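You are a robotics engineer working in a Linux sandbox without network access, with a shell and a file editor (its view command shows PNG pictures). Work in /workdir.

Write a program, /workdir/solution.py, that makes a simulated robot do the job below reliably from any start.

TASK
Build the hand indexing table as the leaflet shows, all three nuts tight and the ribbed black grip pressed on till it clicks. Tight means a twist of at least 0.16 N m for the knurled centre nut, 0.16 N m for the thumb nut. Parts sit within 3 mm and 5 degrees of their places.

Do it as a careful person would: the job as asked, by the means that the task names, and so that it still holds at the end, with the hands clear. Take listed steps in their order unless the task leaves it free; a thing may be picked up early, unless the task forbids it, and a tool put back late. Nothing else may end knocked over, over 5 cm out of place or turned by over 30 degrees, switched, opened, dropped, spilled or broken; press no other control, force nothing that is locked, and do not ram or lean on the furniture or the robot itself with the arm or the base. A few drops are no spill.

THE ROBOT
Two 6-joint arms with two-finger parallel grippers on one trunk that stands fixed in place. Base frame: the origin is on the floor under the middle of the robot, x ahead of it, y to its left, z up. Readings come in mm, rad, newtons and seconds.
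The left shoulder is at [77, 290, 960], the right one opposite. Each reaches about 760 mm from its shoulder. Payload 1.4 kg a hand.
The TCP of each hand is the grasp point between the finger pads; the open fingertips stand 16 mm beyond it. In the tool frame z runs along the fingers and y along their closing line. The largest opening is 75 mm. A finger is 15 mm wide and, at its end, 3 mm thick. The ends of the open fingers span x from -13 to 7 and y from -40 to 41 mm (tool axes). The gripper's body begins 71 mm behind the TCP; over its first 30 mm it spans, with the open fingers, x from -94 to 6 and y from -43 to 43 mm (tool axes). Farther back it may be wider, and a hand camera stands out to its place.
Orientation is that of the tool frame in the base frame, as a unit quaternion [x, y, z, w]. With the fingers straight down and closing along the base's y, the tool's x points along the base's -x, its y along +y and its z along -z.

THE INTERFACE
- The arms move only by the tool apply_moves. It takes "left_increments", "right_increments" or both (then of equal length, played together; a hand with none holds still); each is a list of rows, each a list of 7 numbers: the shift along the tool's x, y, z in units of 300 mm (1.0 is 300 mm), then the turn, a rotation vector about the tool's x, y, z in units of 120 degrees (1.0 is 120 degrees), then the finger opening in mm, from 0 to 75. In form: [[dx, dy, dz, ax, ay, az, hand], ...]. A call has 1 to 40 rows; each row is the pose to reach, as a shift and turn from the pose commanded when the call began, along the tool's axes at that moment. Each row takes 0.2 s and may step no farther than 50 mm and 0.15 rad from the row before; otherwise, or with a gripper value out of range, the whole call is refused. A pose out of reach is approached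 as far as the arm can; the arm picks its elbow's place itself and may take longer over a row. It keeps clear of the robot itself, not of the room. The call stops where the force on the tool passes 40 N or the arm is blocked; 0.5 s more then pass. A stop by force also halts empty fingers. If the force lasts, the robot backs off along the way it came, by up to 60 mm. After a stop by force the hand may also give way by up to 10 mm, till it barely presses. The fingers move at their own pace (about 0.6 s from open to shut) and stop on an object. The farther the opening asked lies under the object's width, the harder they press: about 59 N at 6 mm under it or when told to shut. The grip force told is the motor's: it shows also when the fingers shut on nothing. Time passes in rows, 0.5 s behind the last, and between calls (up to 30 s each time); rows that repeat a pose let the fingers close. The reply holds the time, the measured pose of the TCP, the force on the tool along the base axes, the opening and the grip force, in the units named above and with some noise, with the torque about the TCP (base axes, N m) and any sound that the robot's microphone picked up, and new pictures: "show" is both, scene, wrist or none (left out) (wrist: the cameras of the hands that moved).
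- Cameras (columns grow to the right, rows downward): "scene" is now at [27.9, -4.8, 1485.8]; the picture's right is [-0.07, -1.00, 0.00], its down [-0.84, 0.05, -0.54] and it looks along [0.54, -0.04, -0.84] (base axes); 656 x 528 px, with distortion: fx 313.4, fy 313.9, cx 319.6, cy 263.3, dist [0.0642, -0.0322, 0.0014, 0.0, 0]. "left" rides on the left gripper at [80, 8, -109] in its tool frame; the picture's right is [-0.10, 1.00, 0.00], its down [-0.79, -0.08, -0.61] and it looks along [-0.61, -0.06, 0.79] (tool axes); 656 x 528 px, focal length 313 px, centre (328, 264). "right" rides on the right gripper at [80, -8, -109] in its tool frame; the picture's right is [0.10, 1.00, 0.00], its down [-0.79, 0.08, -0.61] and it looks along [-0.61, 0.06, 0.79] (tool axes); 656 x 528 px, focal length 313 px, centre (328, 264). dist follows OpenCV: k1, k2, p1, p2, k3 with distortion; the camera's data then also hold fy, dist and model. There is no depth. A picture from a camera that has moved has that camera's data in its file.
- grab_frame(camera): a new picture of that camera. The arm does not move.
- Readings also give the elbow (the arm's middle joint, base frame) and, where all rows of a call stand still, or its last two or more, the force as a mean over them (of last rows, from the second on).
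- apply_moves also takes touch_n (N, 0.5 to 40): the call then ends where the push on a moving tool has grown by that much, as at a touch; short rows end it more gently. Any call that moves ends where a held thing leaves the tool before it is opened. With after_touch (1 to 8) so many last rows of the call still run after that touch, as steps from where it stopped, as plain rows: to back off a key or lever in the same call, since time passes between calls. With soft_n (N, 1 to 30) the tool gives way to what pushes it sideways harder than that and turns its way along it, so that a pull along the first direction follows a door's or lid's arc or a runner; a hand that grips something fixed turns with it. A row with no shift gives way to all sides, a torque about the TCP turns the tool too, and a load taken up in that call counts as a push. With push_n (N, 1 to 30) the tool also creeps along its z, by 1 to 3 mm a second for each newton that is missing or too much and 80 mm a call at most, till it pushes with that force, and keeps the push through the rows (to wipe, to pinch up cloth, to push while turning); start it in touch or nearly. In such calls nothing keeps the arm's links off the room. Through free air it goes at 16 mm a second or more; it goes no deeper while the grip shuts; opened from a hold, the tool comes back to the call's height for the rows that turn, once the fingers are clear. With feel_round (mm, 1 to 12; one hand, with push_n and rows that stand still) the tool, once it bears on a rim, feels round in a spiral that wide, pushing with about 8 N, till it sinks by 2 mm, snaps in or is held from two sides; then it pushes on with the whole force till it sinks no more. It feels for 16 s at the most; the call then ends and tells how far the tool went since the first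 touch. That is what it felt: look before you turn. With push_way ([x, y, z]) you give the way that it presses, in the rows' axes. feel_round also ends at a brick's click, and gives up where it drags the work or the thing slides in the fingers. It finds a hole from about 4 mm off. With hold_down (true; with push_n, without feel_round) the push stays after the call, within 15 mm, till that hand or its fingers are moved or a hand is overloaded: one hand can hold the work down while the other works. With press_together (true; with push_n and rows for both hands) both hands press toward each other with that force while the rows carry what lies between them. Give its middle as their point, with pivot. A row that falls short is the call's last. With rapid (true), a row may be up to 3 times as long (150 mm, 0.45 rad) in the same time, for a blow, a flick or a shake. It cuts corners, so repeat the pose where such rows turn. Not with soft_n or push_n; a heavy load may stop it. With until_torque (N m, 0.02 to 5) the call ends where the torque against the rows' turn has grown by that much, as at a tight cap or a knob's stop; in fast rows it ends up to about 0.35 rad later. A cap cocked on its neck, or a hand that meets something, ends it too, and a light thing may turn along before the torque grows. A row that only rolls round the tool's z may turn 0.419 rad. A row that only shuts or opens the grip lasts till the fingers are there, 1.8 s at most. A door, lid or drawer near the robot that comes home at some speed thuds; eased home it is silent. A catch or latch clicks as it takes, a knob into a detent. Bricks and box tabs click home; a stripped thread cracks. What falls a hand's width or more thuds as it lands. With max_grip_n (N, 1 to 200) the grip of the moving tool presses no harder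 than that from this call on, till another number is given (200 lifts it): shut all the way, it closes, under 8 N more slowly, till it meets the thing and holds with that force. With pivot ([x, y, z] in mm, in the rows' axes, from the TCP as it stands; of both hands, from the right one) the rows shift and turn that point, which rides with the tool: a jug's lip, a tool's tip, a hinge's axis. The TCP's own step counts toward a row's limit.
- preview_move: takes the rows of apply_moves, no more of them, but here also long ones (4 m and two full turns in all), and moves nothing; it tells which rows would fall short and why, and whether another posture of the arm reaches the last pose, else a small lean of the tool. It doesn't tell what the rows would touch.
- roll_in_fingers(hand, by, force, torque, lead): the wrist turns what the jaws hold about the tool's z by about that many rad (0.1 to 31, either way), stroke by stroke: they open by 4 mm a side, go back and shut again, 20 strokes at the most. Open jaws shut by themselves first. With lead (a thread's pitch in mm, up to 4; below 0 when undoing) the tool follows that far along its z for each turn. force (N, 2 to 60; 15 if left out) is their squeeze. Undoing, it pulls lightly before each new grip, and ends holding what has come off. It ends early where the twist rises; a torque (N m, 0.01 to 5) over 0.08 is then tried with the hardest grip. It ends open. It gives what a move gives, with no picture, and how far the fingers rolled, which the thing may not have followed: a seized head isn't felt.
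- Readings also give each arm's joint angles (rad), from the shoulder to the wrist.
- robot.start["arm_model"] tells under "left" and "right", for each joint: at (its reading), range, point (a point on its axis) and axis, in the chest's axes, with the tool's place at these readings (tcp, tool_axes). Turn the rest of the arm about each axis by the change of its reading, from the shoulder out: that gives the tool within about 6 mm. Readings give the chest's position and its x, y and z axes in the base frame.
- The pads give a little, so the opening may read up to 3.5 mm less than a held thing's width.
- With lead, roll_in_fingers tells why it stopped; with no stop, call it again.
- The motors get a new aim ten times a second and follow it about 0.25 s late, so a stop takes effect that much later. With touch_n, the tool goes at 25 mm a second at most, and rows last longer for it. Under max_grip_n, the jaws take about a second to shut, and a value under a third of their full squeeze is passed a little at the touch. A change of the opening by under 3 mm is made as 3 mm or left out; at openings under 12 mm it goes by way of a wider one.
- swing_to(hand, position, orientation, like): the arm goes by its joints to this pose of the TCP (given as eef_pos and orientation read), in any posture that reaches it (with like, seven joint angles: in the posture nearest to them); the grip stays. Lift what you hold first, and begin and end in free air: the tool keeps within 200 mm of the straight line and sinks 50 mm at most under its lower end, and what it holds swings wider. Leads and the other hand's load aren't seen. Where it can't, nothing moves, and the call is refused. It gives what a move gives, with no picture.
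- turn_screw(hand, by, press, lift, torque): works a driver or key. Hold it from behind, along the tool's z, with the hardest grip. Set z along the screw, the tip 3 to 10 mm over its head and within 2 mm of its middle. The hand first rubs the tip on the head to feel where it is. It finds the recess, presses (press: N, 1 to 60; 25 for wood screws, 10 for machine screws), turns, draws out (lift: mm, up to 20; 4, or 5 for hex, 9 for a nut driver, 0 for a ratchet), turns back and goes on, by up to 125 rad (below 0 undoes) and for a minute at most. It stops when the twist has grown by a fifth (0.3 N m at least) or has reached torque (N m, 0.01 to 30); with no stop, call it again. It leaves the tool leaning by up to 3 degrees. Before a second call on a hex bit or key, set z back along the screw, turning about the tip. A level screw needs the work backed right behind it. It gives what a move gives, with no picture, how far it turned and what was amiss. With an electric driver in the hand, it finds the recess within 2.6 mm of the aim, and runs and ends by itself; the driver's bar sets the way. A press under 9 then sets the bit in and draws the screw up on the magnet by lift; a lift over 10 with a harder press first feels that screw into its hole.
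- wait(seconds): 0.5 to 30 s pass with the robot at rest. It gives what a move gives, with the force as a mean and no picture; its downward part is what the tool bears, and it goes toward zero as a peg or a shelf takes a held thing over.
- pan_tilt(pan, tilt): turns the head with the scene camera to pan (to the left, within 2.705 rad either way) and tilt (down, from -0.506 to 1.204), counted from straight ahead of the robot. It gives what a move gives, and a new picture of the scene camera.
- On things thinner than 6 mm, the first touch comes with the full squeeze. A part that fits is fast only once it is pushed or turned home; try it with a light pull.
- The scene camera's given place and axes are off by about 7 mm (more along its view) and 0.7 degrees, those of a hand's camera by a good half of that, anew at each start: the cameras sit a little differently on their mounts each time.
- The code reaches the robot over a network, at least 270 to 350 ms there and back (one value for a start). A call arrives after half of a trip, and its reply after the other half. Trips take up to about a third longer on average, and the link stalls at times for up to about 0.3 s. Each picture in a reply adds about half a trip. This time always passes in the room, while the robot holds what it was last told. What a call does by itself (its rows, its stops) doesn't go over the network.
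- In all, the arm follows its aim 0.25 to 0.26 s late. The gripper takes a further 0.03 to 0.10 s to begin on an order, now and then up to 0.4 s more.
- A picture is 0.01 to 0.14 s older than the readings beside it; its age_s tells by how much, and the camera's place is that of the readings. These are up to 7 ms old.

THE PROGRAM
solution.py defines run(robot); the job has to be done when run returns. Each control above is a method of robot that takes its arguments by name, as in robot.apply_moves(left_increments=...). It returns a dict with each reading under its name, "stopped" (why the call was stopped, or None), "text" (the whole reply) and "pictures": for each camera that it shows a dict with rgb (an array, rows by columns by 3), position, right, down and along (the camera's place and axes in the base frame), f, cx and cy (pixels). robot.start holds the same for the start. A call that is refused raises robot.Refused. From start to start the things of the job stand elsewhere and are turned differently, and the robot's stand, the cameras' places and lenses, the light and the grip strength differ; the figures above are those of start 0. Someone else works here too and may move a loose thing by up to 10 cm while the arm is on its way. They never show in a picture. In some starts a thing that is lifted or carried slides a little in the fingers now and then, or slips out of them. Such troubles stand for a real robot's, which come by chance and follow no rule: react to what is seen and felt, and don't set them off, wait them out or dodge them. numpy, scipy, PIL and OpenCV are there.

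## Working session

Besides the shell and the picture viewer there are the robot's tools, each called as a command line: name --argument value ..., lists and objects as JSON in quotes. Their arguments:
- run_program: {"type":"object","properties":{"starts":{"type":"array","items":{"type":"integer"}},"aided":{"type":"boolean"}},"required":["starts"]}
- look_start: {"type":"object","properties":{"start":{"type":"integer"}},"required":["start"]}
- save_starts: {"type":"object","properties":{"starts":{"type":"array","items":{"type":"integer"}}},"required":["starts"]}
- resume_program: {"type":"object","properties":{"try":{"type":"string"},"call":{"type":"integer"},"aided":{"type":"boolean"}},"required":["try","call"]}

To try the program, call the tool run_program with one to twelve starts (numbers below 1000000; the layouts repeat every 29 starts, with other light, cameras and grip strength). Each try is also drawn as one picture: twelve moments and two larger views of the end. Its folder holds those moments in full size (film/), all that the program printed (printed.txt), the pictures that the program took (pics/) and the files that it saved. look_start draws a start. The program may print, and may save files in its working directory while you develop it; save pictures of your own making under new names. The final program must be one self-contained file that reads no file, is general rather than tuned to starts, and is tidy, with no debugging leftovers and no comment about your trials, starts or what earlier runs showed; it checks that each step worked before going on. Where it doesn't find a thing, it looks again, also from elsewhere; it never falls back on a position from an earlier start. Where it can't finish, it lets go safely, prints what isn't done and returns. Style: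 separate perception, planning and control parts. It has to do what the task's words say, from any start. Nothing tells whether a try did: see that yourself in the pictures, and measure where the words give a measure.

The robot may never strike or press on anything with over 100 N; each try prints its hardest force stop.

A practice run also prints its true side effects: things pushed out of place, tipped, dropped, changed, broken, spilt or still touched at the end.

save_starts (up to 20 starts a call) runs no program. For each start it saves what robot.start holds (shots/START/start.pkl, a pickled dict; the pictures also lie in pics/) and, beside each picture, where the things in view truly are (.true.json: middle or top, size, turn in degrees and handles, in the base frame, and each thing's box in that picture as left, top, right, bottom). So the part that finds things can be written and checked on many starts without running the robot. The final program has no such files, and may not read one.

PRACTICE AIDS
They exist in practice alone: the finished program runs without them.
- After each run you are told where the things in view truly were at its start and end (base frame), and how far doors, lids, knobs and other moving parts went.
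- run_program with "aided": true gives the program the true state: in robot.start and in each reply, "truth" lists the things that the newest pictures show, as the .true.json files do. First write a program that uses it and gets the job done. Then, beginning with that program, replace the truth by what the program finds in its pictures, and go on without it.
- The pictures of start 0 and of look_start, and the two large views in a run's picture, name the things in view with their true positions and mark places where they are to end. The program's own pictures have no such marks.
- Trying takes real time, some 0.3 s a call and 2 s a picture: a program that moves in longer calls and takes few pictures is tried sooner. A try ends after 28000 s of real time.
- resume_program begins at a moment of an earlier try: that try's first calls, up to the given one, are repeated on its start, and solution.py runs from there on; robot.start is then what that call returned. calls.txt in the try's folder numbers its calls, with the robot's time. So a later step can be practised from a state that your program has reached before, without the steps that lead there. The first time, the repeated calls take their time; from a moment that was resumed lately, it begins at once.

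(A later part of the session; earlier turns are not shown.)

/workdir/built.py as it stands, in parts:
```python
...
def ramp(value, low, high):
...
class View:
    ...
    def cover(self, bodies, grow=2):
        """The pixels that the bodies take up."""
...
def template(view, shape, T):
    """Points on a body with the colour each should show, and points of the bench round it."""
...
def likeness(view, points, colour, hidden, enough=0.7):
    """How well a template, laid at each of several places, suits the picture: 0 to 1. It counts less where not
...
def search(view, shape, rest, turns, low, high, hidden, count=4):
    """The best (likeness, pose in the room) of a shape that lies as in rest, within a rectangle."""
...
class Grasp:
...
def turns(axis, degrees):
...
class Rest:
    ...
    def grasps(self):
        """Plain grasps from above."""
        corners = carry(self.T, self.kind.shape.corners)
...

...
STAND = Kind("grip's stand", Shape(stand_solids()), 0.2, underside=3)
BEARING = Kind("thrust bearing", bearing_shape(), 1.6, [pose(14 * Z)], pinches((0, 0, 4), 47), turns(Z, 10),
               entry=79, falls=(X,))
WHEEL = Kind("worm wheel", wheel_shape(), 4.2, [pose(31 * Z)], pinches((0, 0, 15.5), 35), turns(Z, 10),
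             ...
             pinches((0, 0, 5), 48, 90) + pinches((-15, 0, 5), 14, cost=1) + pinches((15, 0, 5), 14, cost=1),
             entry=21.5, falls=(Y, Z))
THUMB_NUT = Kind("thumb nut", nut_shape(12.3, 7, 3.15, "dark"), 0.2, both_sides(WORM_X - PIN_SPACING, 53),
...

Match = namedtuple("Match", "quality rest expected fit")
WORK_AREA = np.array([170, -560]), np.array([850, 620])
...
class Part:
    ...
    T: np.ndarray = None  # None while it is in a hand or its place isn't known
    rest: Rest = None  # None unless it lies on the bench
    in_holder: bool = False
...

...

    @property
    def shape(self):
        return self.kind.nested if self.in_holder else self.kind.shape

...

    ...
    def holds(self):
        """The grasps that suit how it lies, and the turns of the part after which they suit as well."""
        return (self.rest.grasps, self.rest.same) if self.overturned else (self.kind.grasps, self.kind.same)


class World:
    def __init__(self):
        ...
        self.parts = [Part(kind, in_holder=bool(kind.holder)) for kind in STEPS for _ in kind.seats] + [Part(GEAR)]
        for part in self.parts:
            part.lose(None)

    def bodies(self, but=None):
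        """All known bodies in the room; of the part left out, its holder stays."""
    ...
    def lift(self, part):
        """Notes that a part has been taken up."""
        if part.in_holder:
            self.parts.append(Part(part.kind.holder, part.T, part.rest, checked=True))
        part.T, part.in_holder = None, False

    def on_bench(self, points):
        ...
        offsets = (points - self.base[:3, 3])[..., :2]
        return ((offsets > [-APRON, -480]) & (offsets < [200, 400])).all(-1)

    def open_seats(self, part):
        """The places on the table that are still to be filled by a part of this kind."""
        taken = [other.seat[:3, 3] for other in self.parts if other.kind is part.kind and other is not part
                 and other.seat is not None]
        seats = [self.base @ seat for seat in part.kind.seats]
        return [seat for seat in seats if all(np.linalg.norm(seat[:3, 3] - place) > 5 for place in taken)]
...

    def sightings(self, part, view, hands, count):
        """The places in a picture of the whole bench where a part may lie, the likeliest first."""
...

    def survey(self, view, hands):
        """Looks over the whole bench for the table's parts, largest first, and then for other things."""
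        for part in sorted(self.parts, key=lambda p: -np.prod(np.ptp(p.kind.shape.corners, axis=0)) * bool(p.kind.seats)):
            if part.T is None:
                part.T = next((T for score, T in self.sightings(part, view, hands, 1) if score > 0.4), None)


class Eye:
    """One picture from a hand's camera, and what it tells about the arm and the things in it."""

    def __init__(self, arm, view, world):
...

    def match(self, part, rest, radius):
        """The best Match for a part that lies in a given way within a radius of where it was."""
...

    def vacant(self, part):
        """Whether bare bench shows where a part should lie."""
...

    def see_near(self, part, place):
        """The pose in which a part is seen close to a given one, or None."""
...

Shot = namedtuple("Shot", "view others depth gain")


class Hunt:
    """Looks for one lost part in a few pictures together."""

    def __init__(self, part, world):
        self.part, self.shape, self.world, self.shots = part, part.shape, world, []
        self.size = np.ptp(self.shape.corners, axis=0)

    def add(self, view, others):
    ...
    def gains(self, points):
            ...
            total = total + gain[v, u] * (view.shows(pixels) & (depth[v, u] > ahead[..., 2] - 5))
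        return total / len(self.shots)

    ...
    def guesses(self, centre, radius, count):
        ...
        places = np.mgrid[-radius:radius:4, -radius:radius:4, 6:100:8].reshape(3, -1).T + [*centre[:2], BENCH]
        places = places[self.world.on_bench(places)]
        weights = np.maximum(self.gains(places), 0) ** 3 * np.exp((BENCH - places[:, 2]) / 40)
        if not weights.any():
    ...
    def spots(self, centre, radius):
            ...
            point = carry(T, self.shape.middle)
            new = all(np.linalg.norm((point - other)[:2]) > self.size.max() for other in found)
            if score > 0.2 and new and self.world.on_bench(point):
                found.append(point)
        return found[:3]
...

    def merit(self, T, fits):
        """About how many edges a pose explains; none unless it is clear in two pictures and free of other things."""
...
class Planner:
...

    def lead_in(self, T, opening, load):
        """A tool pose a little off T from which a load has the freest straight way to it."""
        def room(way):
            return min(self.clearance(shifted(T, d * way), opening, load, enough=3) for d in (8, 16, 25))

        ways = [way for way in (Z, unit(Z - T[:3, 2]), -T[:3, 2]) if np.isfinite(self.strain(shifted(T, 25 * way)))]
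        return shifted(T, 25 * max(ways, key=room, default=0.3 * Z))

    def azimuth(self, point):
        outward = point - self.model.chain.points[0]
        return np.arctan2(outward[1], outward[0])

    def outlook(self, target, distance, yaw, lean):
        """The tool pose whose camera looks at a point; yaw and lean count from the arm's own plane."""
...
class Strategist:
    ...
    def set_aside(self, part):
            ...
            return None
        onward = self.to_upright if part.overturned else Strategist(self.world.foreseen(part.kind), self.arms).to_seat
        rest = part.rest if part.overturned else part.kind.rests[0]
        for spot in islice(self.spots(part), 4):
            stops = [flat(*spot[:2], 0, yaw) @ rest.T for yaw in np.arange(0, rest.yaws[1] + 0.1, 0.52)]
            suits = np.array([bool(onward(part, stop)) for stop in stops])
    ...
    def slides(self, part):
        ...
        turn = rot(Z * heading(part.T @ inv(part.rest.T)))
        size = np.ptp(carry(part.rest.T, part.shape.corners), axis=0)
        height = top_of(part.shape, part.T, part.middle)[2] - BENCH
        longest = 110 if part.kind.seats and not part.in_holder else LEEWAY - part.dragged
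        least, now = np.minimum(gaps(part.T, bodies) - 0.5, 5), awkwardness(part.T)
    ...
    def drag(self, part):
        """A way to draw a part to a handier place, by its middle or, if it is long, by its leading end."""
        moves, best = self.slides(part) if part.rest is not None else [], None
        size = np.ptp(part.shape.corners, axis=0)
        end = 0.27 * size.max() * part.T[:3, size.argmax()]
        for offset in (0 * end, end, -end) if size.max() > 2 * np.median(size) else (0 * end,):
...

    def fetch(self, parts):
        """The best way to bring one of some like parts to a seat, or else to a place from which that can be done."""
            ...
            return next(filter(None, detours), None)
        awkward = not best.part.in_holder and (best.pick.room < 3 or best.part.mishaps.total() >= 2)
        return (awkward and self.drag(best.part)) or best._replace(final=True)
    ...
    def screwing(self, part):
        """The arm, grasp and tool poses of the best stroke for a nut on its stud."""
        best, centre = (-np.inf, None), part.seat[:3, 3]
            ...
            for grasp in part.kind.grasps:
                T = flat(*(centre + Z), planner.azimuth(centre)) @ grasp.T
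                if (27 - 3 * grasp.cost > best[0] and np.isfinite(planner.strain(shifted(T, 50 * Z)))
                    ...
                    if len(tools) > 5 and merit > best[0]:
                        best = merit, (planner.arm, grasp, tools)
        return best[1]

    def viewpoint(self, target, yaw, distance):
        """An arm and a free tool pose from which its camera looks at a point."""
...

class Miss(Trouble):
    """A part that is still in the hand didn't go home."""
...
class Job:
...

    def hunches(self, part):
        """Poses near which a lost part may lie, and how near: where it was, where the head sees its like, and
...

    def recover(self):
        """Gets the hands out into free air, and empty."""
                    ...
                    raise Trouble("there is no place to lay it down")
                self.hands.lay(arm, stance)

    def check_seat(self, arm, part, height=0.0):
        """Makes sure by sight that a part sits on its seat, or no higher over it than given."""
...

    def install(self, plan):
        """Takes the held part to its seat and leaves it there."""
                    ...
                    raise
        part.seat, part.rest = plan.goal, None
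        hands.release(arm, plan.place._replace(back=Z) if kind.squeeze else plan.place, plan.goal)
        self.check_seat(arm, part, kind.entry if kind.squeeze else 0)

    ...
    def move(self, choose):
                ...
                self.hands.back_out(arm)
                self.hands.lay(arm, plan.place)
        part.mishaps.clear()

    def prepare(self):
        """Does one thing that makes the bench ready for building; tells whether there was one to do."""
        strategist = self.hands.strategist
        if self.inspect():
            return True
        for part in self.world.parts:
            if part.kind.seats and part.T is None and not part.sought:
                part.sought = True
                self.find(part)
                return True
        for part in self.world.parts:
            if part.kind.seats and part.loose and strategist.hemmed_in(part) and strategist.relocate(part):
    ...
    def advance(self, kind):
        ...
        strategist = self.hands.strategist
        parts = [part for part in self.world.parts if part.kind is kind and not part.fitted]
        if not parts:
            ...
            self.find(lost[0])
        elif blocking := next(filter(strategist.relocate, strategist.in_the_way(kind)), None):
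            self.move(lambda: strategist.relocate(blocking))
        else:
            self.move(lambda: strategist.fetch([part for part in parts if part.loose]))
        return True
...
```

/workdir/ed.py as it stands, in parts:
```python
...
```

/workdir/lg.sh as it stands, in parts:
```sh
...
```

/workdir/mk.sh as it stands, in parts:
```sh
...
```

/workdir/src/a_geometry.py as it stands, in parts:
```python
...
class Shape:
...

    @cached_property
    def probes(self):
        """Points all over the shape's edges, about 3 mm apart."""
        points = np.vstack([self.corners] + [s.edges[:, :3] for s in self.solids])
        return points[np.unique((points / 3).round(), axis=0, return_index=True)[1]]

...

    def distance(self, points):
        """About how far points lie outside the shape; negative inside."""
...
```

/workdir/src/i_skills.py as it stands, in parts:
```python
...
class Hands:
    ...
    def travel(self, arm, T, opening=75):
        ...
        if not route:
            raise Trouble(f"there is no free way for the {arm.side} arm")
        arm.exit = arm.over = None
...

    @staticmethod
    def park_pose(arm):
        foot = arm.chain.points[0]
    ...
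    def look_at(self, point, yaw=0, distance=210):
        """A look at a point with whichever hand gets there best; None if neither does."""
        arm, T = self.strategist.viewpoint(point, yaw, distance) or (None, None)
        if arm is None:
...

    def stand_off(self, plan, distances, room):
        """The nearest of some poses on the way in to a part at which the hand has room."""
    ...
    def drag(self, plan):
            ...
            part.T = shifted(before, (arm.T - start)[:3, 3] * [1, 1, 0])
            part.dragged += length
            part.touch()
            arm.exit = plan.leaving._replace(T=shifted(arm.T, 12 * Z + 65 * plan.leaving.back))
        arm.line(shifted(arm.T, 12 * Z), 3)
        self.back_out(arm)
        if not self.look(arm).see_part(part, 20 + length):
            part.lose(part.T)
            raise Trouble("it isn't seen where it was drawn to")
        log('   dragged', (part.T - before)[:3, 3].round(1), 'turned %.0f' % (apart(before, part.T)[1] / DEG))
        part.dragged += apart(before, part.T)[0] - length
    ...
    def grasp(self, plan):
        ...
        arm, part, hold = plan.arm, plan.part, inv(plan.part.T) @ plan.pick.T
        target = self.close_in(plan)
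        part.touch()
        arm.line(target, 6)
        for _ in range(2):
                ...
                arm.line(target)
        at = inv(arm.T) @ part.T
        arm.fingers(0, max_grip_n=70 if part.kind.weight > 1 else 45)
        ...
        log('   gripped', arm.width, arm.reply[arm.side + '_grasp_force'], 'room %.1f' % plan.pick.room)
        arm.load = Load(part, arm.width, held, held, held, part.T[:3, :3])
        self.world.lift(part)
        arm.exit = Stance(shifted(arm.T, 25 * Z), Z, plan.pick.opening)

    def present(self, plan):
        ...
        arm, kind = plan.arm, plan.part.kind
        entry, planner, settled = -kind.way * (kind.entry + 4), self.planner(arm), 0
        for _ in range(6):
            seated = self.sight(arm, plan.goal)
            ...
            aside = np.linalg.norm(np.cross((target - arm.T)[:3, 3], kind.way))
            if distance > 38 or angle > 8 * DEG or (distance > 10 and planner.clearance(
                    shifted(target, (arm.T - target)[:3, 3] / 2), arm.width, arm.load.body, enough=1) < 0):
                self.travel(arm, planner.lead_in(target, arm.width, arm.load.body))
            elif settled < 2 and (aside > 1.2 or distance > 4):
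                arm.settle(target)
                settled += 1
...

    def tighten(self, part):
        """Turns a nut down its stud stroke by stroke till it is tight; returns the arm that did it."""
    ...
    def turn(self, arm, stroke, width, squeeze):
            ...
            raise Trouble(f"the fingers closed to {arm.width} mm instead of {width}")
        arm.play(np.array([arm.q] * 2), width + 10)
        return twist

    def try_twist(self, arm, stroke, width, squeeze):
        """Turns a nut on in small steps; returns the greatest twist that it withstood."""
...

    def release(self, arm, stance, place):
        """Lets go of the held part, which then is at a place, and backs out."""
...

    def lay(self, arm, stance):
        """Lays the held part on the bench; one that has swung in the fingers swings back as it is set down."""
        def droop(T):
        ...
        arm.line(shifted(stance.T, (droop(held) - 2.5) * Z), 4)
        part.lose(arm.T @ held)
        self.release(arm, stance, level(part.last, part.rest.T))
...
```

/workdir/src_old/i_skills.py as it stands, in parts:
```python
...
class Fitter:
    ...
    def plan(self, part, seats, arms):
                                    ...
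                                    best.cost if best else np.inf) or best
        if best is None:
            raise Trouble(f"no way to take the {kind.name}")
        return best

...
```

```bash
cd /workdir; export OMP_NUM_THREADS=1 OPENBLAS_NUM_THREADS=1; cat t20.py; timeout 300 python3 t20.py 2>&1 | cut -c1-230 | tail -40
```

```text
from dv import *
for s in (101,102,103,104,105,106,107,108,109):
    run=f'035_start{s}';J=snap(run);F,R=fits(run);L=open(f'runs/{run}/log.txt').read().split('\n')
    l=[x for x in L if '   stroke ' in x][-1];n0=int(l[1:l.index(']')]);side=l.split()[2];arm=J.hands.arms[side=='right']
    calls=[(n,k,r) for n,k,r in R if n!='preview_move'];zs=[];ze=[]
    for i,(n,k,r) in enumerate(calls[n0+4:]):
        if n=='apply_moves' and side+'_increments' in k:
            arm.read(r);z=carry(arm.T,finger_shape(round(arm.width)).corners)[:,2].min()-BENCH-87
            nxt=calls[n0+4+i+1][1] if n0+5+i<len(calls) else {}
            if 'max_grip_n' in nxt: zs.append(z)
            if 'max_grip_n' in k: ze.append(z)
    print(s,l[l.index('stroke'):][:26],'\n  start',np.array(zs).round(1),'\n  end  ',np.array(ze).round(1))
101 stroke left 21 0.640000000 
  start [2.8 2.8 3.3 3.9 2.9 3.2 2.5 2.8 3.3 3.6 4.  3.  2.9] 
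  end   [3.1 2.2 2.7 3.4 0.9 2.3 2.8 2.5 4.  2.7 3.6 4.1 2.4]
102 stroke left 27 0.040000000 
  start [3.4 3.8 2.5 2.6 3.8 3.1 3.7 3.4 3.1 3.6 2. ] 
  end   [2.9 4.  4.  3.2 2.9 3.7 3.2 2.9 2.7 3.2 1.4]
103 stroke left 25 0.36 
  start [1.4 0.7 0.  1.7 3.3 1.  0.9 0.6 1.8 0.3 0.4 1.2] 
  end   [ 0.6  0.3  0.1 -0.3  0.4  0.5  0.3  0.4 -0.2 -0.1 -0.3  0.2]
104 stroke left 27 0.160000000 
  start [1.2 5.2 3.5 4.1 3.4 4.5 4.9 4.6 4.9 3.1 7.4] 
  end   [2.5 3.6 3.4 3.8 4.8 4.  4.7 4.1 3.  3.  6.8]
105 stroke left 21 1.0 
  start [4.3 3.9 3.9 4.2 4.6 3.5 4.1 3.7 3.4 4.7 3.3 3.8 5.2] 
  end   [3.3 1.9 4.5 3.6 3.4 4.4 3.3 4.  3.9 3.3 2.9 4.6 4.9]
106 stroke left 27 0.160000000 
  start [3.8 2.7 2.7 4.2 3.7 2.5 3.1 3.5 2.1 1.8 0.5] 
  end   [1.  2.1 0.4 0.8 1.9 0.9 1.7 1.7 0.8 1.4 0.1]
107 stroke left 25 0.36 
  start [4.  3.9 4.5 3.4 4.4 4.2 3.3 4.4 4.3 4.2 6.2] 
  end   [0.9 1.6 0.6 2.8 2.4 1.6 1.3 3.7 3.5 3.2 5.7]
108 stroke left 27 0.160000000 
  start [5.5 5.3 5.1 4.7 4.8 4.6 6.8 5.7 5.5 5.6 8.1] 
  end   [4.5 4.3 3.5 3.1 3.6 3.2 5.8 3.9 2.6 5.7 9.2]
109 stroke left 21 1.0 
  start [2.3 1.1 3.  1.4 1.4 2.4 2.1 1.3 2.6 2.8 2.  1.4 1.6 3.5] 
  end   [0.6 0.5 2.8 1.8 2.  1.4 2.  0.7 0.9 0.4 1.8 1.2 0.8 2.5]
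```

```bash
cd /workdir; export OMP_NUM_THREADS=1 OPENBLAS_NUM_THREADS=1; ls runs/035_start107 | grep -v "^o0\|^snap"; cat > t23.py <<'E'
from hu import *
def turn(e,part):
    others=e.others(part)
    fs=[locate(e.view,part.kind.shape,*e.expect(part.seat@flat(0,0,0,t*DEG),0.7,[0.5,0.5,6],0.003)[:2],others) for t in part.kind.twists]
    a=[(round(float(f.support),2),round(float(wrap(heading(e.camera@f.T)-heading(e.world.base),np.pi/2)/DEG),1)) for f in fs]
    return sorted(a)[::-1]
for s in range(101,110):
    run=f'035_start{s}';J=snap(run);F,R=fits(run);plate=[p for p in J.world.parts if p.kind is PLATE][0];nut=[p for p in J.world.parts if p.kind is CENTRE_NUT][0]
    n1=[f['n'] for f in F if f['what']=='see_seated' and f['name']=='face plate'];n2=[f['n'] for f in F if f['what']=='see_seated' and f['name']=='centre nut']
    keep=nut.T
    print(s,'base heading %.1f'%(heading(J.world.base)/DEG))
    for n in n1+n2:
        nut.T=keep if n in n2 else None
        a=turn(eye2(J,run,n),plate);print('  ',n,'plate' if n in n1 else 'nut  ',a[:5])
E
python3 t23.py
```

```text
calls.txt
dbg.pkl
film
film.png
log.txt
pics
printed.txt
solution.py
101 base heading -1.5
   455 plate [(0.69, 0.1), (0.58, 12.7), (0.58, 11.2), (0.58, -10.7), (0.58, -12.4)]
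   478 nut   [(0.63, 0.1), (0.53, -10.5), (0.52, 12.7), (0.52, 11.6), (0.52, -14.1)]
   526 nut   [(0.69, -1.9), (0.58, -12.1), (0.56, 8.8), (0.56, -14.5), (0.54, 39.5)]
102 base heading -0.2
   440 plate [(0.7, 0.5), (0.59, 11.7), (0.59, 11.4), (0.59, -10.4), (0.59, -10.9)]
   463 nut   [(0.58, 0.5), (0.5, 10.9), (0.5, -9.6), (0.49, 11.7), (0.49, -12.4)]
   505 nut   [(0.65, 0.6), (0.55, 11.5), (0.55, -9.7), (0.54, 12.6), (0.54, -12.8)]
103 base heading -0.2
   444 plate [(0.57, -0.1), (0.48, 10.0), (0.48, -11.3), (0.48, -11.8), (0.47, 11.6)]
   468 nut   [(0.53, 0.1), (0.47, 9.8), (0.47, -10.4), (0.46, -13.4), (0.45, -43.3)]
   522 nut   [(0.61, 18.7), (0.51, 28.8), (0.51, 8.7), (0.5, 5.9), (0.5, -28.2)]
104 base heading 0.3
   431 plate [(0.67, 0.1), (0.57, 10.7), (0.57, -10.7), (0.56, 12.0), (0.56, -12.0)]
   453 nut   [(0.56, 0.0), (0.48, -10.4), (0.47, 10.4), (0.46, 38.5), (0.46, 27.9)]
   495 nut   [(0.64, -0.2), (0.53, 10.5), (0.53, -10.2), (0.52, 13.0), (0.52, -14.5)]
105 base heading -0.5
   451 plate [(0.65, -0.1), (0.56, 10.5), (0.55, 11.0), (0.55, -11.0), (0.55, -11.7)]
   473 nut   [(0.57, -0.2), (0.5, 10.0), (0.48, -10.1), (0.47, -16.0), (0.46, 13.5)]
   523 nut   [(0.58, 0.1), (0.5, -9.6), (0.49, 9.9), (0.49, -13.6), (0.48, 12.2)]
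106 base heading -0.0
   534 plate [(0.55, 0.3), (0.48, 11.9), (0.48, 11.3), (0.48, -9.8), (0.47, -11.3)]
   559 nut   [(0.55, 0.5), (0.46, 11.3), (0.46, -9.8), (0.45, 40.6), (0.45, 30.0)]
   601 nut   [(0.53, -1.5), (0.44, 9.2), (0.44, -12.1), (0.43, -15.9), (0.42, 12.7)]
107 base heading 0.7
   428 plate [(0.65, 6.2), (0.65, 6.2), (0.56, 17.5), (0.56, -5.9), (0.54, 38.8)]
   452 nut   [(0.52, 6.2), (0.44, 16.9), (0.44, -0.9), (0.44, -4.4), (0.42, 42.2)]
   496 nut   [(0.64, 6.0), (0.64, 6.0), (0.54, 16.6), (0.53, -5.1), (0.52, -21.8)]
108 base heading 0.6
   459 plate [(0.56, -0.1), (0.5, 12.0), (0.5, 10.5), (0.5, -12.5), (0.49, 38.2)]
   483 nut   [(0.62, -0.4), (0.48, 10.1), (0.48, -11.4), (0.48, -14.4), (0.47, 44.7)]
   527 nut   [(0.66, -0.2), (0.55, 10.9), (0.55, -10.8), (0.54, 12.7), (0.54, -14.0)]
109 base heading -0.3
   473 plate [(0.67, -0.1), (0.6, 10.5), (0.6, -11.2), (0.6, -12.2), (0.58, 14.6)]
   499 nut   [(0.66, -0.0), (0.55, 10.3), (0.54, -10.3), (0.53, 14.1), (0.53, -14.9)]
   550 nut   [(0.63, -41.2), (0.52, -29.8), (0.51, 38.7), (0.51, -27.1), (0.5, 37.1)]
```

```bash
cd /workdir; export OMP_NUM_THREADS=1 OPENBLAS_NUM_THREADS=1; ./lg.sh 035_start111 144 176 all | cut -c1-170
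```

```text
[144]    rests [([0, 0, -1], 0.46, 0.58, 234), ([1, 0, 0], 0.16, 0.25, 205), ([0, 1, 0], 0.23, 0.32, 221), ([0, 0, 1], 0.32, 0.43, 223)]
[144] see_part left half shell ok sup [0.57 0.27 0.58 0.22 0.17 0.58 0.15 0.12 0.25 0.09 0.32 0.26 0.12 0.16 0.23 0.43 0.21 0.11] n 234 d [-0.4  -1.75 -1.64 -0.27  0.04  
[144] snapshot half shell
[145]   travel left 1 off 1.0
[146]   travel right 1 off 1.6
[147] see_base right base ok sup [0.63] n 1313 d [-2.67  0.43 -2.71 -0.1   0.29  0.14] cam moved [ 1.46 -0.1   1.03] 0.3s
[147]    rests [([0, 0, -1], 0.51, 0.62, 232), ([1, 0, 0], 0.23, 0.31, 227), ([0, 0, 1], 0.35, 0.44, 230)]
[147] see_part right half shell ok sup [0.62 0.23 0.62 0.24 0.29 0.18 0.31 0.25 0.21 0.28 0.2  0.3  0.14 0.12 0.44 0.27 0.37 0.23] n 232 d [-1.86 -0.26 -0.27  0.05 -0.14 
[147] see_part right worm shaft+ ok sup [0.58 0.23] n 577 d [-1.28  1.48  0.05  0.07 -0.12  0.64] cam moved [ 0.02 -0.01  0.06] 0.3s
[147] see_part right saddle clamp ok sup [0.71 0.71] n 237 d [-1.93  0.07 -0.48 -0.27 -0.28 -5.18] cam moved [-0.08 -0.    0.28] 0.2s
[147] see_part right hand grip+ ok sup [0.63 0.63] n 678 d [ 0.29 -2.15  0.57 -0.35  0.04  0.17] cam moved [ 0.06  0.06 -0.38] 0.3s
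[147] == half shell right final lean 40 t 371.5
[148]   settle r err [ 0.9 -0.1 -0.3] extra weight -0.58 w 42.2
[149] see_base right base ok sup [0.61] n 1047 d [ 1.34 -0.84 -1.76 -0.09  0.06 -0.01] cam moved [-1.23  0.55  0.83] 0.3s
[149]    rests [([0, 0, -1], 0.44, 0.59, 228), ([0, 0, 1], 0.31, 0.42, 228)]
[149] see_part right half shell ok sup [0.58 0.22 0.59 0.22 0.19 0.56 0.22 0.22 0.23 0.27 0.18 0.22 0.17 0.16 0.42 0.28 0.37 0.21] n 228 d [ 1.54  1.03  0.06 -0.08  0.09 
[151]    gripped 22.1 49.6 room 6.0
[153] see_base right base ok sup [0.62] n 1159 d [ 0.26 -0.43  0.56  0.05  0.02  0.05] cam moved [-0.44  0.5  -0.25] 0.3s
[153] see_load right half shell ok sup [0.63 0.64] n 194 d [-0.6  -0.18 -1.29  0.02 -0.19  0.53] cam moved [0. 0. 0.] 0.1s
[154]   travel right 2 off 2.8
[155] see_base right base ok sup [0.58] n 1285 d [ 2.7   1.34  1.38 -0.02 -0.17 -0.15] cam moved [-2.39 -1.7  -0.81] 0.3s
[155] see_load right half shell ok sup [0.68 0.67] n 193 d [-0.22  0.07 -1.34  0.32  0.07 -0.05] cam moved [0. 0. 0.] 0.1s
[156]   travel right 1 off 4.1
[157] see_base right base ok sup [0.58] n 1209 d [-1.86  1.54 -0.1  -0.02 -0.02  0.13] cam moved [ 1.68 -1.14  0.13] 0.2s
[157] see_load right half shell ok sup [0.65 0.64] n 192 d [-0.03  0.05 -1.39  0.3  -0.02 -0.09] cam moved [0. 0. 0.] 0.1s
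[158]   travel right 1 off 3.4
[159] see_base right base ok sup [0.58] n 1231 d [-0.43  0.56 -0.21 -0.06 -0.02  0.07] cam moved [ 0.43 -0.43  0.25] 0.3s
[159] see_load right half shell ok sup [0.67 0.66] n 192 d [-0.17  0.08 -1.36  0.23  0.02 -0.03] cam moved [0. 0. 0.] 0.1s
[160]   travel right 1 off 4.1
[161] see_base right base ok sup [0.58] n 1242 d [-0.16  0.23  0.27 -0.03 -0.02  0.05] cam moved [ 0.16 -0.15 -0.15] 0.3s
[161] see_load right half shell ok sup [0.66 0.66] n 193 d [-0.15  0.09 -1.36  0.34 -0.01 -0.03] cam moved [0. 0. 0.] 0.1s
[162]   travel right 1 off 0.9
[163] see_base right base ok sup [0.58] n 1190 d [ 0.39  0.06  0.23 -0.02 -0.04  0.04] cam moved [-0.29  0.   -0.1 ] 0.3s
[163] see_load right half shell ok sup [0.66 0.65] n 192 d [ 0.12 -0.05 -1.45  0.31 -0.08 -0.32] cam moved [0. 0. 0.] 0.1s
[164]   travel right 1 off 1.5
[164] TROUBLE it keeps sliding in the fingers
[166] see_base right base ok sup [0.59] n 1175 d [ 1.13 -1.17  0.09  0.04 -0.06 -0.04] cam moved [-0.92  1.03  0.03] 0.3s
[166] see_load right half shell ok sup [0.65 0.65] n 192 d [ 0.71  0.07 -0.2   0.14 -0.1  -0.05] cam moved [0. 0. 0.] 0.1s
[167]   travel right 2 off 1.9
[168] see_base right base ok sup [0.63] n 1176 d [ 1.11 -2.   -0.77 -0.03  0.08 -0.03] cam moved [-0.96  1.6   0.24] 0.3s
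[168] see_load right half shell ok sup [0.65 0.65] n 193 d [-0.43  0.01 -1.28  0.38 -0.19  0.1 ] cam moved [0. 0. 0.] 0.1s
[173] see_base right base ok sup [0.62] n 1378 d [-0.27 -0.37  0.56  0.04  0.07  0.05] cam moved [-0.09  0.48 -0.45] 0.3s
[173]    rests [([0, 0, -1], 0.49, 0.61, 232), ([1, 0, 0], 0.21, 0.28, 244), ([0, 0, 1], 0.35, 0.44, 230)]
[173] see_part right half shell ok sup [0.61 0.23 0.61 0.25 0.22 0.61 0.28 0.24 0.3  0.24 0.21 0.26 0.12 0.19 0.44 0.3  0.38 0.27] n 232 d [ 17.07  -1.7    0.03  -0.01   
[174]   travel right 1 off 1.3
[175] see_base right base ok sup [0.59] n 1260 d [-0.18 -0.38 -0.65 -0.05  0.04  0.05] cam moved [-0.09  0.38  0.17] 0.3s
[175]    rests [([0, 0, -1], 0.45, 0.58, 228), ([1, 0, 0], 0.2, 0.3, 238), ([0, 1, 0], 0.17, 0.26, 222), ([0, 0, 1], 0.33, 0.44, 228)]
[175] see_part right half shell ok sup [0.57 0.23 0.58 0.2  0.22 0.57 0.3  0.2  0.24 0.29 0.26 0.31 0.18 0.14 0.34 0.28 0.28 0.44] n 228 d [ 1.2   0.8   0.36  0.08 -0.01 
[175] see_part right worm shaft+ ok sup [0.54 0.23] n 670 d [-0.31  0.07  0.11  0.12 -0.11  0.52] cam moved [0.02 0.02 0.04] 0.3s
[175] see_part right saddle clamp ok sup [0.69 0.69] n 244 d [ 0.18  0.02 -0.33 -0.25 -0.31  0.84] cam moved [-0.03  0.01  0.18] 0.2s
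[175] see_part right hand grip+ ok sup [0.62 0.62] n 681 d [ 0.4   4.41  0.48 -0.29  0.06 -0.19] cam moved [-0.   -0.01 -0.33] 0.3s
[175] == half shell right final lean 45 t 425.8
[176]   settle r err [1.  0.8 1.3] extra weight -0.28 w 42.2
```

```bash
cd /workdir; cp -r src src_bak_1420; export OMP_NUM_THREADS=1 OPENBLAS_NUM_THREADS=1; python3 - <<'E'
from ed import edit
# ---- parts
edit('d',('''        """Plain grasps from above."""''','''    @cached_property
    def tippings'''),'''        """Plain grasps from above, deep and shallow ones."""
        corners = carry(self.T, self.kind.shape.corners)
        middle, size = carry(self.T, self.kind.shape.middle), np.ptp(corners, axis=0)
        return [Grasp(inv(self.T) @ grasp.T, width, grasp.cost)
                for height, cost in ((3, 1.5), (max(size[2] - 9, 7), 2.5))
                for yaw, width in ((0, size[1]), (90, size[0])) if width < 55
                for grasp in pinches([*middle[:2], BENCH + height], width, yaw, cost=cost)]

''',
'''pinches((0, 0, 4), 47), turns(Z, 10),
               entry=79, falls=(X,))''','''pinches((0, 0, 4), 47),
               np.vstack([turns(Z, 10), turns(Z, 10) @ spin(X, np.pi, 8.5 * Z)]), entry=79, falls=(X,))''',
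'entry=21.5, falls=(Y, Z))','entry=21.5, falls=(Y, Z, X))')
# ---- world
edit('f',('''    rest: Rest = None  # None unless''','''    @property
    def shape(self):'''),'''    rest: Rest = None  # the way of lying that it is nearest to
    perched: bool = False  # whether it leans, or lies on something else than the bench
    in_holder: bool = False
    checked: bool = False  # whether a hand's camera has seen it where it is
    sought: bool = False  # whether it has been looked for in vain
    last: np.ndarray = None  # where it was before it was lost
    seat: np.ndarray = None  # the pose on the table that it has been brought to
    fitted: bool = False
    dragged: float = 0.0  # mm in all
    mishaps: Counter = field(default_factory=Counter)  # costs for the arms and grasps that didn't work with it

    def __post_init__(self):
        self.rest = self.stander.rests[0]

    def lose(self, last):
        self.T, self.last, self.seat, self.fitted = None, last, None, False

    def put(self, T, surely_flat=False):
        """Notes that it is at about a pose."""
        self.rest, T = min(((rest, turned) for rest in self.stander.rests for turned in T @ self.stander.same),
                           key=lambda option: option[1][2, :3] @ option[0].down)
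        lying, centre = level(T, self.rest.T), pose(self.kind.shape.middle)
        self.perched = not surely_flat and bool(np.any(np.greater(apart(lying @ centre, T @ centre), (3, 9 * DEG))))
        self.T, self.checked, self.sought = T if self.perched else lying, True, False

    @property
    def stander(self):
        """The kind of the thing that touches the bench."""
        return self.kind.holder if self.in_holder else self.kind

''',
('''    @property
    def alike(self):''','''    @property
    def middle(self):'''),'',
'''        return (self.rest.grasps, self.rest.same) if self.overturned else (self.kind.grasps, self.kind.same)''',
'''        if self.overturned:
            return self.rest.grasps, self.rest.same
        return self.kind.grasps + (self.rest.grasps if self.perched else []), self.kind.same''',
'''        for part in self.parts:
            part.lose(None)

''','''
    def parts_of(self, kind):
        return [part for part in self.parts if part.kind is kind]

''',
'''        """Notes that a part has been taken up."""
        if part.in_holder:
            self.parts.append(Part(part.kind.holder, part.T, part.rest, checked=True))
        part.T, part.in_holder = None, False
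''','''        """Notes that a part is being taken up."""
        if part.in_holder:
            self.parts.append(Part(part.kind.holder, part.T, checked=True))
            part.in_holder, part.rest = False, part.kind.rests[0]
        part.lose(part.T)
''',
'''        taken = [other.seat[:3, 3] for other in self.parts if other.kind is part.kind and other is not part
                 and other.seat is not None]
''','''        taken = [other.seat[:3, 3] for other in self.parts_of(part.kind)
                 if other is not part and other.seat is not None]
''',
'(offsets < [200, 400])','(offsets < [190, 400])',
('''    def sightings(self''','''class Eye:'''),'''    def survey(self, view, hands):
        """Looks over the whole bench for the table's parts, largest first, and then for other things."""
        for part in sorted(self.parts, key=lambda part: -np.prod(part.kind.shape.size) * bool(part.kind.seats)):
            hidden = view.cover([(shape, inv(view.T) @ T) for shape, T in self.bodies() + hands], 1)
            yaws = (-0.9, 0.9) if part.in_holder else part.rest.yaws
            found = search(view, part.shape, part.rest.T, yaws, *WORK_AREA, hidden, 1)
            part.T = next((T for score, T in found if score > 0.4), None)


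''',
'Match = namedtuple("Match", "quality rest expected fit")','Match = namedtuple("Match", "quality expected fit")',
('''    def match(self, part, rest, radius):''','''    def vacant('''),'''    def match(self, part, radius):
        """The best Match for a part that lies on the bench within a radius of where it was."""
        others = [body for body in self.others(part) if not (part.in_holder and body[0] is part.kind.holder.shape)]
        hidden, centre, best = self.view.cover(others), part.middle[:2], Match(0, None, None)
        yaws = heading(part.T) + np.array([-0.7, 0.7]) if part.in_holder else part.rest.yaws
        found = search(self.view, part.shape, part.rest.T, yaws, centre - radius, centre + radius, hidden, 2)
        for rough in [part.T] + [T for score, T in found if score > 0.35]:
            for twist in part.kind.twists:
                turned = spin(Z, twist * DEG, carry(rough, part.kind.shape.middle)) @ rough
                expected = self.expect(turned, [5, 5, 0.2], [0.3, 0.3, 15], 0.006)
                fit = locate(self.view, part.shape, *expected[:2], others)
                support = fit.support / (1 if part.in_holder else part.kind.crispness)
                if fit.count > 40 and support > 0.25:
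                    in_view = 0.3 if fit.count > 300 and support > 0.4 else 0.7
                    quality = support * likeness(self.view, *template(self.view, part.shape, fit.T), hidden, in_view)
                    best = max(best, Match(quality, expected, fit), key=lambda match: match.quality)
        return best

    def see_part(self, part, radius):
        """Finds a loose part within a radius of where it was; tells whether it did."""
        if part.perched:
            return self.see_perched(part)
        match = self.match(part, radius)
        if match.quality <= 0.15:
            return False
        self.model.learn(match.expected, match.fit)
        seen = level(self.camera @ match.fit.T, part.rest.T)
        part.T, part.checked = seen if part.in_holder else nearest(seen @ part.rest.alike, part.T), True
        return True

    def see_perched(self, part):
        fit = locate(self.view, part.shape, *self.expect(part.T, 1.5, 2, 0.004)[:2], self.others(part))
        seen = fit.support > 0.3 * part.kind.crispness and fit.count > 30
        if seen:
            part.T = self.camera @ fit.T
        return seen

''',
('''    def see_near(self''',''),'''    def see_turn(self, part):
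        """The angle by which a seated part is turned about the vertical from the nearest heading that it may have."""
        others = self.others(part)
        fit = max((locate(self.view, part.shape, *self.expect(T, 0.7, [0.5, 0.5, 6], 0.003)[:2], others)
                   for T in part.seat @ spin(Z, np.multiply(part.kind.twists, DEG))), key=lambda fit: fit.support)
        return wrap(heading(self.camera @ fit.T) - heading(part.seat), 2 * np.pi / len(part.kind.alike))
''')
edit('a','''    def distance(self, points):''','''    @cached_property
    def size(self):
        return np.ptp(self.corners, axis=0)

    def distance(self, points):''')
# ---- planning
edit('g',('''    def lead_in(self''','''    def azimuth('''),'''    def lead_in(self, T, opening, load):
        """A tool pose a little off T from which a load has a free straight way to it."""
        def room(by):
            return min(self.clearance(shifted(T, share * by), opening, load, enough=3) for share in (0.33, 0.66, 1))

        for length in (25, 16, 8):
            ways = length * np.array([Z, unit(Z - T[:3, 2]), -T[:3, 2]])
            best = max((by for by in ways if np.isfinite(self.strain(shifted(T, by)))), key=room, default=None)
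            if best is not None and room(best) > 0.5:
                return shifted(T, best)
        return shifted(T, 3 * Z)

''',
'''        size = np.ptp(carry(part.rest.T, part.shape.corners), axis=0)
        height = top_of(part.shape, part.T, part.middle)[2] - BENCH
''','''        size = np.ptp(carry(part.rest.T, part.shape.corners), axis=0)
        height = top_of(part.shape, level(part.T, part.rest.T), part.middle)[2] - BENCH
''',
'''        moves, best = self.slides(part) if part.rest is not None else [], None
        size = np.ptp(part.shape.corners, axis=0)
''','''        moves, best, size = self.slides(part), None, part.shape.size
''',
'''        onward = self.to_upright if part.overturned else Strategist(self.world.foreseen(part.kind), self.arms).to_seat
        rest = part.rest if part.overturned else part.kind.rests[0]
''','''        onward = self.to_upright if part.overturned else Strategist(self.world.foreseen(part.kind), self.arms).to_seat
''',
'stops = [flat(*spot[:2], 0, yaw) @ rest.T for yaw in np.arange(0, rest.yaws[1] + 0.1, 0.52)]','stops = [flat(*spot[:2], 0, yaw) @ part.rest.T for yaw in np.arange(0, part.rest.yaws[1] + 0.1, 0.52)]',
('''        if best is None:
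            detours = (''','''        awkward = not best'''),'''        if best is None:
            return next(filter(None, self.detours(parts)), None)
''',
'''    def fetch(self, parts):''','''    def detours(self, parts):
        """Plans, or None, that set one of some parts upright, bring it elsewhere, or clear the bench round it."""
        for part in parts:
            if not part.overturned or part.rest.tippings:
                yield (part.overturned and self.to_upright(part, part.T)) or self.relocate(part)
        gaps = {other: min(gap(part.shape, part.T, other.shape, other.T, 45) for part in parts)
                for other in self.world.parts if other.loose and other not in parts}
        yield from (self.relocate(other) for other in sorted(gaps, key=gaps.get) if gaps[other] < 45)

    def fetch(self, parts):''',
'''        """The arm, grasp and tool poses of the best stroke for a nut on its stud."""''','''        """The arm, the grasp's width and the tool poses of the best stroke for a part on its stud."""''',
'T = flat(*(centre + Z), planner.azimuth(centre)) @ grasp.T','T = flat(*(centre + 2 * Z), planner.azimuth(centre)) @ grasp.T',
'best = merit, (planner.arm, grasp, tools)','best = merit, (planner.arm, grasp.width, tools)',
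('''    def viewpoint(self''',''),'''    def viewpoints(self, target, yaw, distance):
        """Arms and free tool poses from which their cameras look at a point, the best first."""
        views = [(planner.strain(T) + (lean / 30) ** 2, planner, T) for planner in self.planners()
                 for lean in range(-10, 60, 10) for T in [planner.outlook(target, distance, yaw, lean)]]
        return ((planner.arm, T) for cost, planner, T in sorted(views, key=lambda view: view[0])
                if np.isfinite(cost) and planner.clearance(T, 75) > 12)
''')
# ---- control
edit('h','''class Miss(Trouble):''','''class NoWay(Trouble):
    """A hand hasn't set out, since no free way was found for it."""


class Miss(Trouble):''')
edit('i','raise Trouble(f"there is no free way for the {arm.side} arm")','raise NoWay(f"there is no free way for the {arm.side} arm")',
('''        arm, T = self.strategist.viewpoint(''','''    def stand_off('''),'''        for arm, T in islice(self.strategist.viewpoints(point, yaw, distance), 3):
            self.park(but=arm)
            with suppress(NoWay):
                self.travel(arm, T)
                if arm.opening < 40:
                    arm.fingers(75)
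                return self.look(arm)
        return None

    def hunt(self, part, point):
        """Takes pictures of a point from three sides, to find a lost part in them."""
        hunt = Hunt(part, self.world)
        for yaw, distance in ((0, 210), (60, 200), (-60, 200), (30, 230), (-30, 230), (0, 270), (45, 280), (-45, 280)):
            eye = len(hunt.shots) < 3 and self.look_at(point, yaw, distance)
            if eye:
                eye.see_around(point)
                hunt.add(eye.view, eye.others(part))
        return hunt

''',
'''            part.dragged += length
            part.touch()
''','''            part.dragged += length
''',
'''        if not self.look(arm).see_part(part, 20 + length):
            part.lose(part.T)
            raise Trouble("it isn't seen where it was drawn to")
''','''        if part.perched or not self.look(arm).see_part(part, 20 + length):
            part.lose(part.T)
            return
''',
'''        target = self.close_in(plan)
        part.touch()
''','''        target, place = self.close_in(plan), part.T
        self.world.lift(part)
''','at = inv(arm.T) @ part.T','at = inv(arm.T) @ place',
'''held, held, held, part.T[:3, :3])
        self.world.lift(part)
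''','''held, held, held, place[:3, :3])
''',
'''        entry, planner, settled = -kind.way * (kind.entry + 4), self.planner(arm), 0
''','''        entry, planner, settled, led_in = -kind.way * (kind.entry + 4), self.planner(arm), 0, False
''',
'(distance > 10 and planner.clearance(','(distance > 10 and not led_in and planner.clearance(',
'''arm.width, arm.load.body))
            elif settled''','''arm.width, arm.load.body))
                led_in = True
            elif settled''',
('''    def tighten(self, part):''','''    @staticmethod
    def swing_back'''),'''    def straddle(self, part):
        """Brings open fingers down round a part on its stud; returns what Strategist.screwing does."""
        arm, width, tools = self.strategist.screwing(part) or (None, None, None)
        if arm is None:
            raise Trouble("there is no room to turn it")
        part.mishaps[arm.side] += 1
        middle = tools[len(tools) // 2]
        log('   stroke', arm.side, len(tools))
        self.park(but=arm)
        self.travel(arm, shifted(middle, 40 * Z), width + 10)
        self.look(arm)
        arm.settle(shifted(middle, 22 * Z), width + 10)
        self.look(arm)
        arm.exit = Stance(shifted(middle, 35 * Z), Z, width + 10)
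        arm.line(middle, 5)
        return arm, width, tools

    def tighten(self, part):
        """Turns a nut down its stud stroke by stroke till it is tight; returns the arm that did it."""
        arm, width, tools = self.straddle(part)
        squeeze, sag = part.kind.squeeze, 0
        for _ in range(12 * 48 // len(tools)):
            stroke = arm.model.joints(shifted(tools, sag * Z))
            if self.turn(arm, stroke, width, squeeze) > 0.11:
                twist = self.try_twist(arm, stroke[max(0, len(tools) // 2 - 3):], width, squeeze)
                if twist >= TIGHT:
                    self.back_out(arm)
                    return arm
                squeeze += 6 * (twist > 0.15)
            log('   height %.1f sag %.1f' % ((arm.T - tools[0])[2, 3], sag))
            sag = np.clip(sag + 0.6 * (tools[0] - arm.T)[2, 3], -2, 5)
        raise Trouble("it doesn't get tight")

    def rotate(self, part, angle):
        """Turns a part on its stud counter-clockwise by an angle, as far as one stroke goes."""
        arm, width, tools = self.straddle(part)
        angles = np.linspace(-0.5, 0.5, 9) * np.clip(angle, *np.array([-7.5, 7.5]) * DEG * (len(tools) - 2))
        self.turn(arm, arm.model.joints(spin(Z, angles, part.seat[:3, 3]) @ tools[len(tools) // 2]), width, 60)
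        self.back_out(arm)

''',
'''        arm.play(np.array([arm.q] * 2), width + 10)
        return twist
''','''        arm.play(np.array([arm.q] * 2), width + 10)
        arm.exit = arm.exit._replace(T=shifted(arm.T, 35 * Z))
        return twist
''',
('''    def release(self''','''    @staticmethod
    def back_out'''),'''    def release(self, arm, stance):
        """Lets go of the held part and backs out."""
        arm.load = None
        arm.play(np.array([arm.q] * 2))
        arm.exit = stance._replace(T=shifted(arm.T, 70 * stance.back))
        self.back_out(arm)

''',
'''    def lay(self, arm, stance):
        """Lays the held part on the bench; one that has swung in the fingers swings back as it is set down."""''',
'''    def lay(self, arm, stance, doubtful):
        """Lays the held part on the bench; one that has swung in the fingers swings back as it is set down. If it is
        doubtful how it then lies, it counts as lost."""''',
('''        part.lose(arm.T @ held)''',''),'''        part.put(arm.T @ held, surely_flat=True)
        self.release(arm, stance)
        if doubtful or not self.look(arm).see_part(part, 40):
            part.lose(part.T)
''')
# ---- job
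edit('j',('''    def hunches(self''','''    def recover('''),'''    def leads(self, part):
        """Points near which a lost part may lie: where it was, where the head sees its like, and where it doesn't
        see well."""
        if part.last is not None:
            yield np.r_[carry(part.last, part.kind.shape.middle)[:2], BENCH + 20]
        for pan in (0.05, -0.3, 0.35):
            self.hands.park()
            view, hands = self.overview(pan)
            hunt = Hunt(part, self.world)
            hunt.add(view, [(shape, inv(view.T) @ T) for shape, T in self.world.bodies(part) + hands])
            yield from hunt.spots(self.world.base[:3, 3], 480)[:2]
        for x, y in ((60, 110), (60, -110), (-110, 0), (-160, 250), (-160, -250), (40, -300), (40, 280)):
            yield self.world.base[:3, 3] + [x, y, 20]

    def finds(self, part, likely):
        """What the hands' cameras find along the leads; each place is searched once."""
        searched = []
        for point in (point for point in self.leads(part) if is_new(point, searched, 30)):
            wide = self.hands.hunt(part, point)
            for spot in (spot for spot in wide.spots(point, 140) if is_new(spot, searched, 20)):
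                searched.append(spot)
                yield (self.hands.hunt(part, spot) if is_new(spot, [point], 50) else wide).find(spot, likely)
            searched.append(point)

    def find(self, part):
        """Looks for a part whose place isn't known, first on its seat if it was lost on the way in there."""
        kind, likely = part.kind, [] if part.last is None else [part.last]
        for seat in self.world.open_seats(part) if likely else ():
            if np.linalg.norm(np.cross((seat - part.last)[:3, 3], kind.way)) < 15:
                seat, last = nearest(seat @ kind.alike, part.last), part.last
                likely += [shifted(seat, -kind.way * short) for short in np.arange(0, kind.entry + 8, 5)]
                part.T = part.seat = seat
                if self.sits(None, part):
                    part.fitted = not kind.squeeze
                    return
                part.lose(last)
        best = Find(0.3, None)
        for found in self.finds(part, likely):
            best = max(best, found, key=lambda found: found.sureness)
            if best.sureness > 0.45:
                break
        part.sought = best.T is None
        if part.sought:
            raise Trouble(f"the {kind.name} isn't to be found")
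        part.put(best.T)
        log('   FOUND', kind.name, '%.2f' % best.sureness, part.middle.round(0), 'down', part.rest.down, 'perched' if part.perched else '', 'tilt %.0f' % (np.arccos(np.clip(-best.T[2, :3] @ part.rest.down, -1, 1)) / DEG))

''',
'self.hands.lay(arm, stance)','self.hands.lay(arm, stance, doubtful=True)',
('''    def check_seat(self''','''    def install('''),'''    def sits(self, arm, part, height=0.0):
        """Whether a part is seen on its seat, or no higher over it than given; an arm that is near looks first."""
        for yaw in (None if arm else 0, 50, -50):
            eye = self.hands.look(arm) if yaw is None else self.hands.look_at(part.seat[:3, 3], yaw)
            short = eye and eye.see_seated(part)
            log('   seat', part.kind.name, short)
            if short is not None and short < height + 2.5:
                return True
        return False

    def check_seat(self, arm, part, height=0.0):
        if not self.sits(arm, part, height):
            part.lose(part.seat)
            raise Trouble("it isn't seen on its seat")

''',
'''        part.seat, part.rest = plan.goal, None
        hands.release(arm, plan.place._replace(back=Z) if kind.squeeze else plan.place, plan.goal)
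''','''        part.T = part.seat = plan.goal
        hands.release(arm, plan.place._replace(back=Z) if kind.squeeze else plan.place)
''',
'self.hands.lay(arm, plan.place)','self.hands.lay(arm, plan.place, doubtful=part.overturned or part.perched)',
'''        if self.inspect():
            return True
        for part in self.world.parts:
            if part.kind.seats and part.T is None and not part.sought:
                part.sought = True
                self.find(part)
                return True
''','''        if self.inspect() or self.find_strays():
            return True
''',
'''    def prepare(self):''','''    def find_strays(self):
        """Looks for a lost part that hasn't been looked for yet; tells whether there was one."""
        for part in self.world.parts:
            if part.kind.seats and part.T is None and not part.sought:
                self.find(part)
                return True
        return False

    def square_plate(self):
        """Turns the face plate square if it isn't, with its nut eased; tells whether that had to be done."""
        (plate,), (nut,) = self.world.parts_of(PLATE), self.world.parts_of(CENTRE_NUT)
        eye = self.hands.look_at(plate.seat[:3, 3])
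        angle = eye.see_turn(plate) if eye else 0
        log('   plate turned %.1f' % (angle / DEG))
        if abs(angle) < (3.8 if nut.fitted else 2) * DEG:
            return False
        if nut.fitted:
            nut.fitted = False
            self.hands.rotate(nut, np.pi)
        self.hands.rotate(plate, -angle)
        return True

    def prepare(self):''',
('''        parts = [part for part in self.world.parts if part.kind is kind and not part.fitted]''','''        elif blocking :='''),
'''        parts = [part for part in self.world.parts_of(kind) if not part.fitted]
        if not parts:
            return kind in (PLATE, CENTRE_NUT) and self.square_plate()
        started, loose = [part for part in parts if part.seat is not None], [part for part in parts if part.loose]
        if started:
            self.check_seat(self.hands.tighten(started[0]), started[0])
            started[0].fitted = True
        elif self.find_strays():
            pass
        elif not loose:
            self.find(parts[0])
''',
'strategist.fetch([part for part in parts if part.loose])','strategist.fetch([part for part in parts if part.loose])')
edit('fx','Shot = namedtuple("Shot", "view others depth gain")\n','''Shot = namedtuple("Shot", "view others depth gain")
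Find = namedtuple("Find", "sureness T")


def is_new(point, others, distance):
    return all(np.linalg.norm((point - other)[:2]) > distance for other in others)
''',
'''        self.part, self.shape, self.world, self.shots = part, part.shape, world, []
        self.size = np.ptp(self.shape.corners, axis=0)
''','''        self.part, self.shape, self.size, self.world, self.shots = part, part.shape, part.shape.size, world, []
''',
'''            new = all(np.linalg.norm((point - other)[:2]) > self.size.max() for other in found)
            if score > 0.2 and new and self.world.on_bench(point):
''','''            if score > 0.2 and is_new(point, found, self.size.max()) and self.world.on_bench(point):
                log('   spot %.2f' % score, point.round(0))
''',
'''        places = places[self.world.on_bench(places)]
''','''        places = places[self.world.on_bench(places) & bool(self.shots)]
''',
'return total / len(self.shots)','return total / max(1, len(self.shots))',
('''    def merit(self''',''),'''    def judge(self, T, fits):
        """About how many edges a pose explains, and how sure it is; nothing unless it is free of other things."""
        sunk = min(gap(self.shape, T, *body) for body in self.world.bodies(self.part) if body[0] is not BASE)
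        supports = sorted(fit.support / self.part.kind.crispness for fit in fits if fit.count > 40)
        if len(supports) < 2 or min(sunk, carry(T, self.shape.corners)[:, 2].min() - BENCH) < -5:
            return 0, 0
        colour = ramp(self.gains(carry(T, self.points)).mean(), 0.02, 0.3)
        return colour * sum((fit.support - 0.15) * fit.count for fit in fits), colour ** 0.5 * np.mean(supports[-2:])

    def find(self, spot, likely=()):
        """The pose near a spot that suits all pictures best; likely ones are tried besides the guesses."""
        def distinct(poses, count):
            kept, centre = [], pose(self.shape.middle)
            for T in poses:
                gaps = (apart(nearest(T @ self.part.stander.same, other) @ centre, other @ centre) for other in kept)
                if len(kept) < count and all(distance > 5 or angle > 14 * DEG for distance, angle in gaps):
                    kept.append(T)
            return kept

        def ranked(found):
            return sorted(found, key=lambda pair: -self.judge(*pair)[0])

        guesses = self.guesses(spot, 25 + self.size.max() / 3, 400)
        starts = distinct([T for score, T in guesses if score > max(0.1, 0.6 * guesses[0][0])], 50)
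        rough = ranked(self.refine(T, 3, 10) for T in [*starts, *likely])
        exact = ranked(self.refine(self.refine(T, 2, 6)[0], 0.7, 2) for T in distinct([T for T, _ in rough], 8))
        log('   hunt', spot.round(0), len(starts), [(np.round(self.judge(*e), 2).tolist(), [round(float(f.support), 2) for f in e[1]]) for e in exact[:3]])
        return Find(self.judge(*exact[0])[1], exact[0][0]) if exact else Find(0, None)
''')
E
sed -n '/def lay/,$p' src/i_skills.py; grep -n "evidence\|touch()\|rest is\|see_near\|viewpoint(" src/*.py; ./mk.sh
```

```text
    def lay(self, arm, stance, doubtful):
        """Lays the held part on the bench; one that has swung in the fingers swings back as it is set down. If it is
        doubtful how it then lies, it counts as lost."""
        def droop(T):
            return BENCH - carry(stance.T @ T, part.kind.shape.corners)[:, 2].min()

        part, load = arm.load.part, arm.load
        self.look(arm).see_load()
        self.travel(arm, shifted(stance.T, (28 + max(0, droop(load.T))) * Z))
        self.look(arm).see_load()
        arm.exit = stance._replace(T=arm.T, back=Z)
        held = load.T if droop(load.T) < 6 else load.first
        arm.line(shifted(stance.T, (droop(held) - 2.5) * Z), 4)
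        part.put(arm.T @ held, surely_flat=True)
        self.release(arm, stance)
        if doubtful or not self.look(arm).see_part(part, 40):
            part.lose(part.T)
built
```

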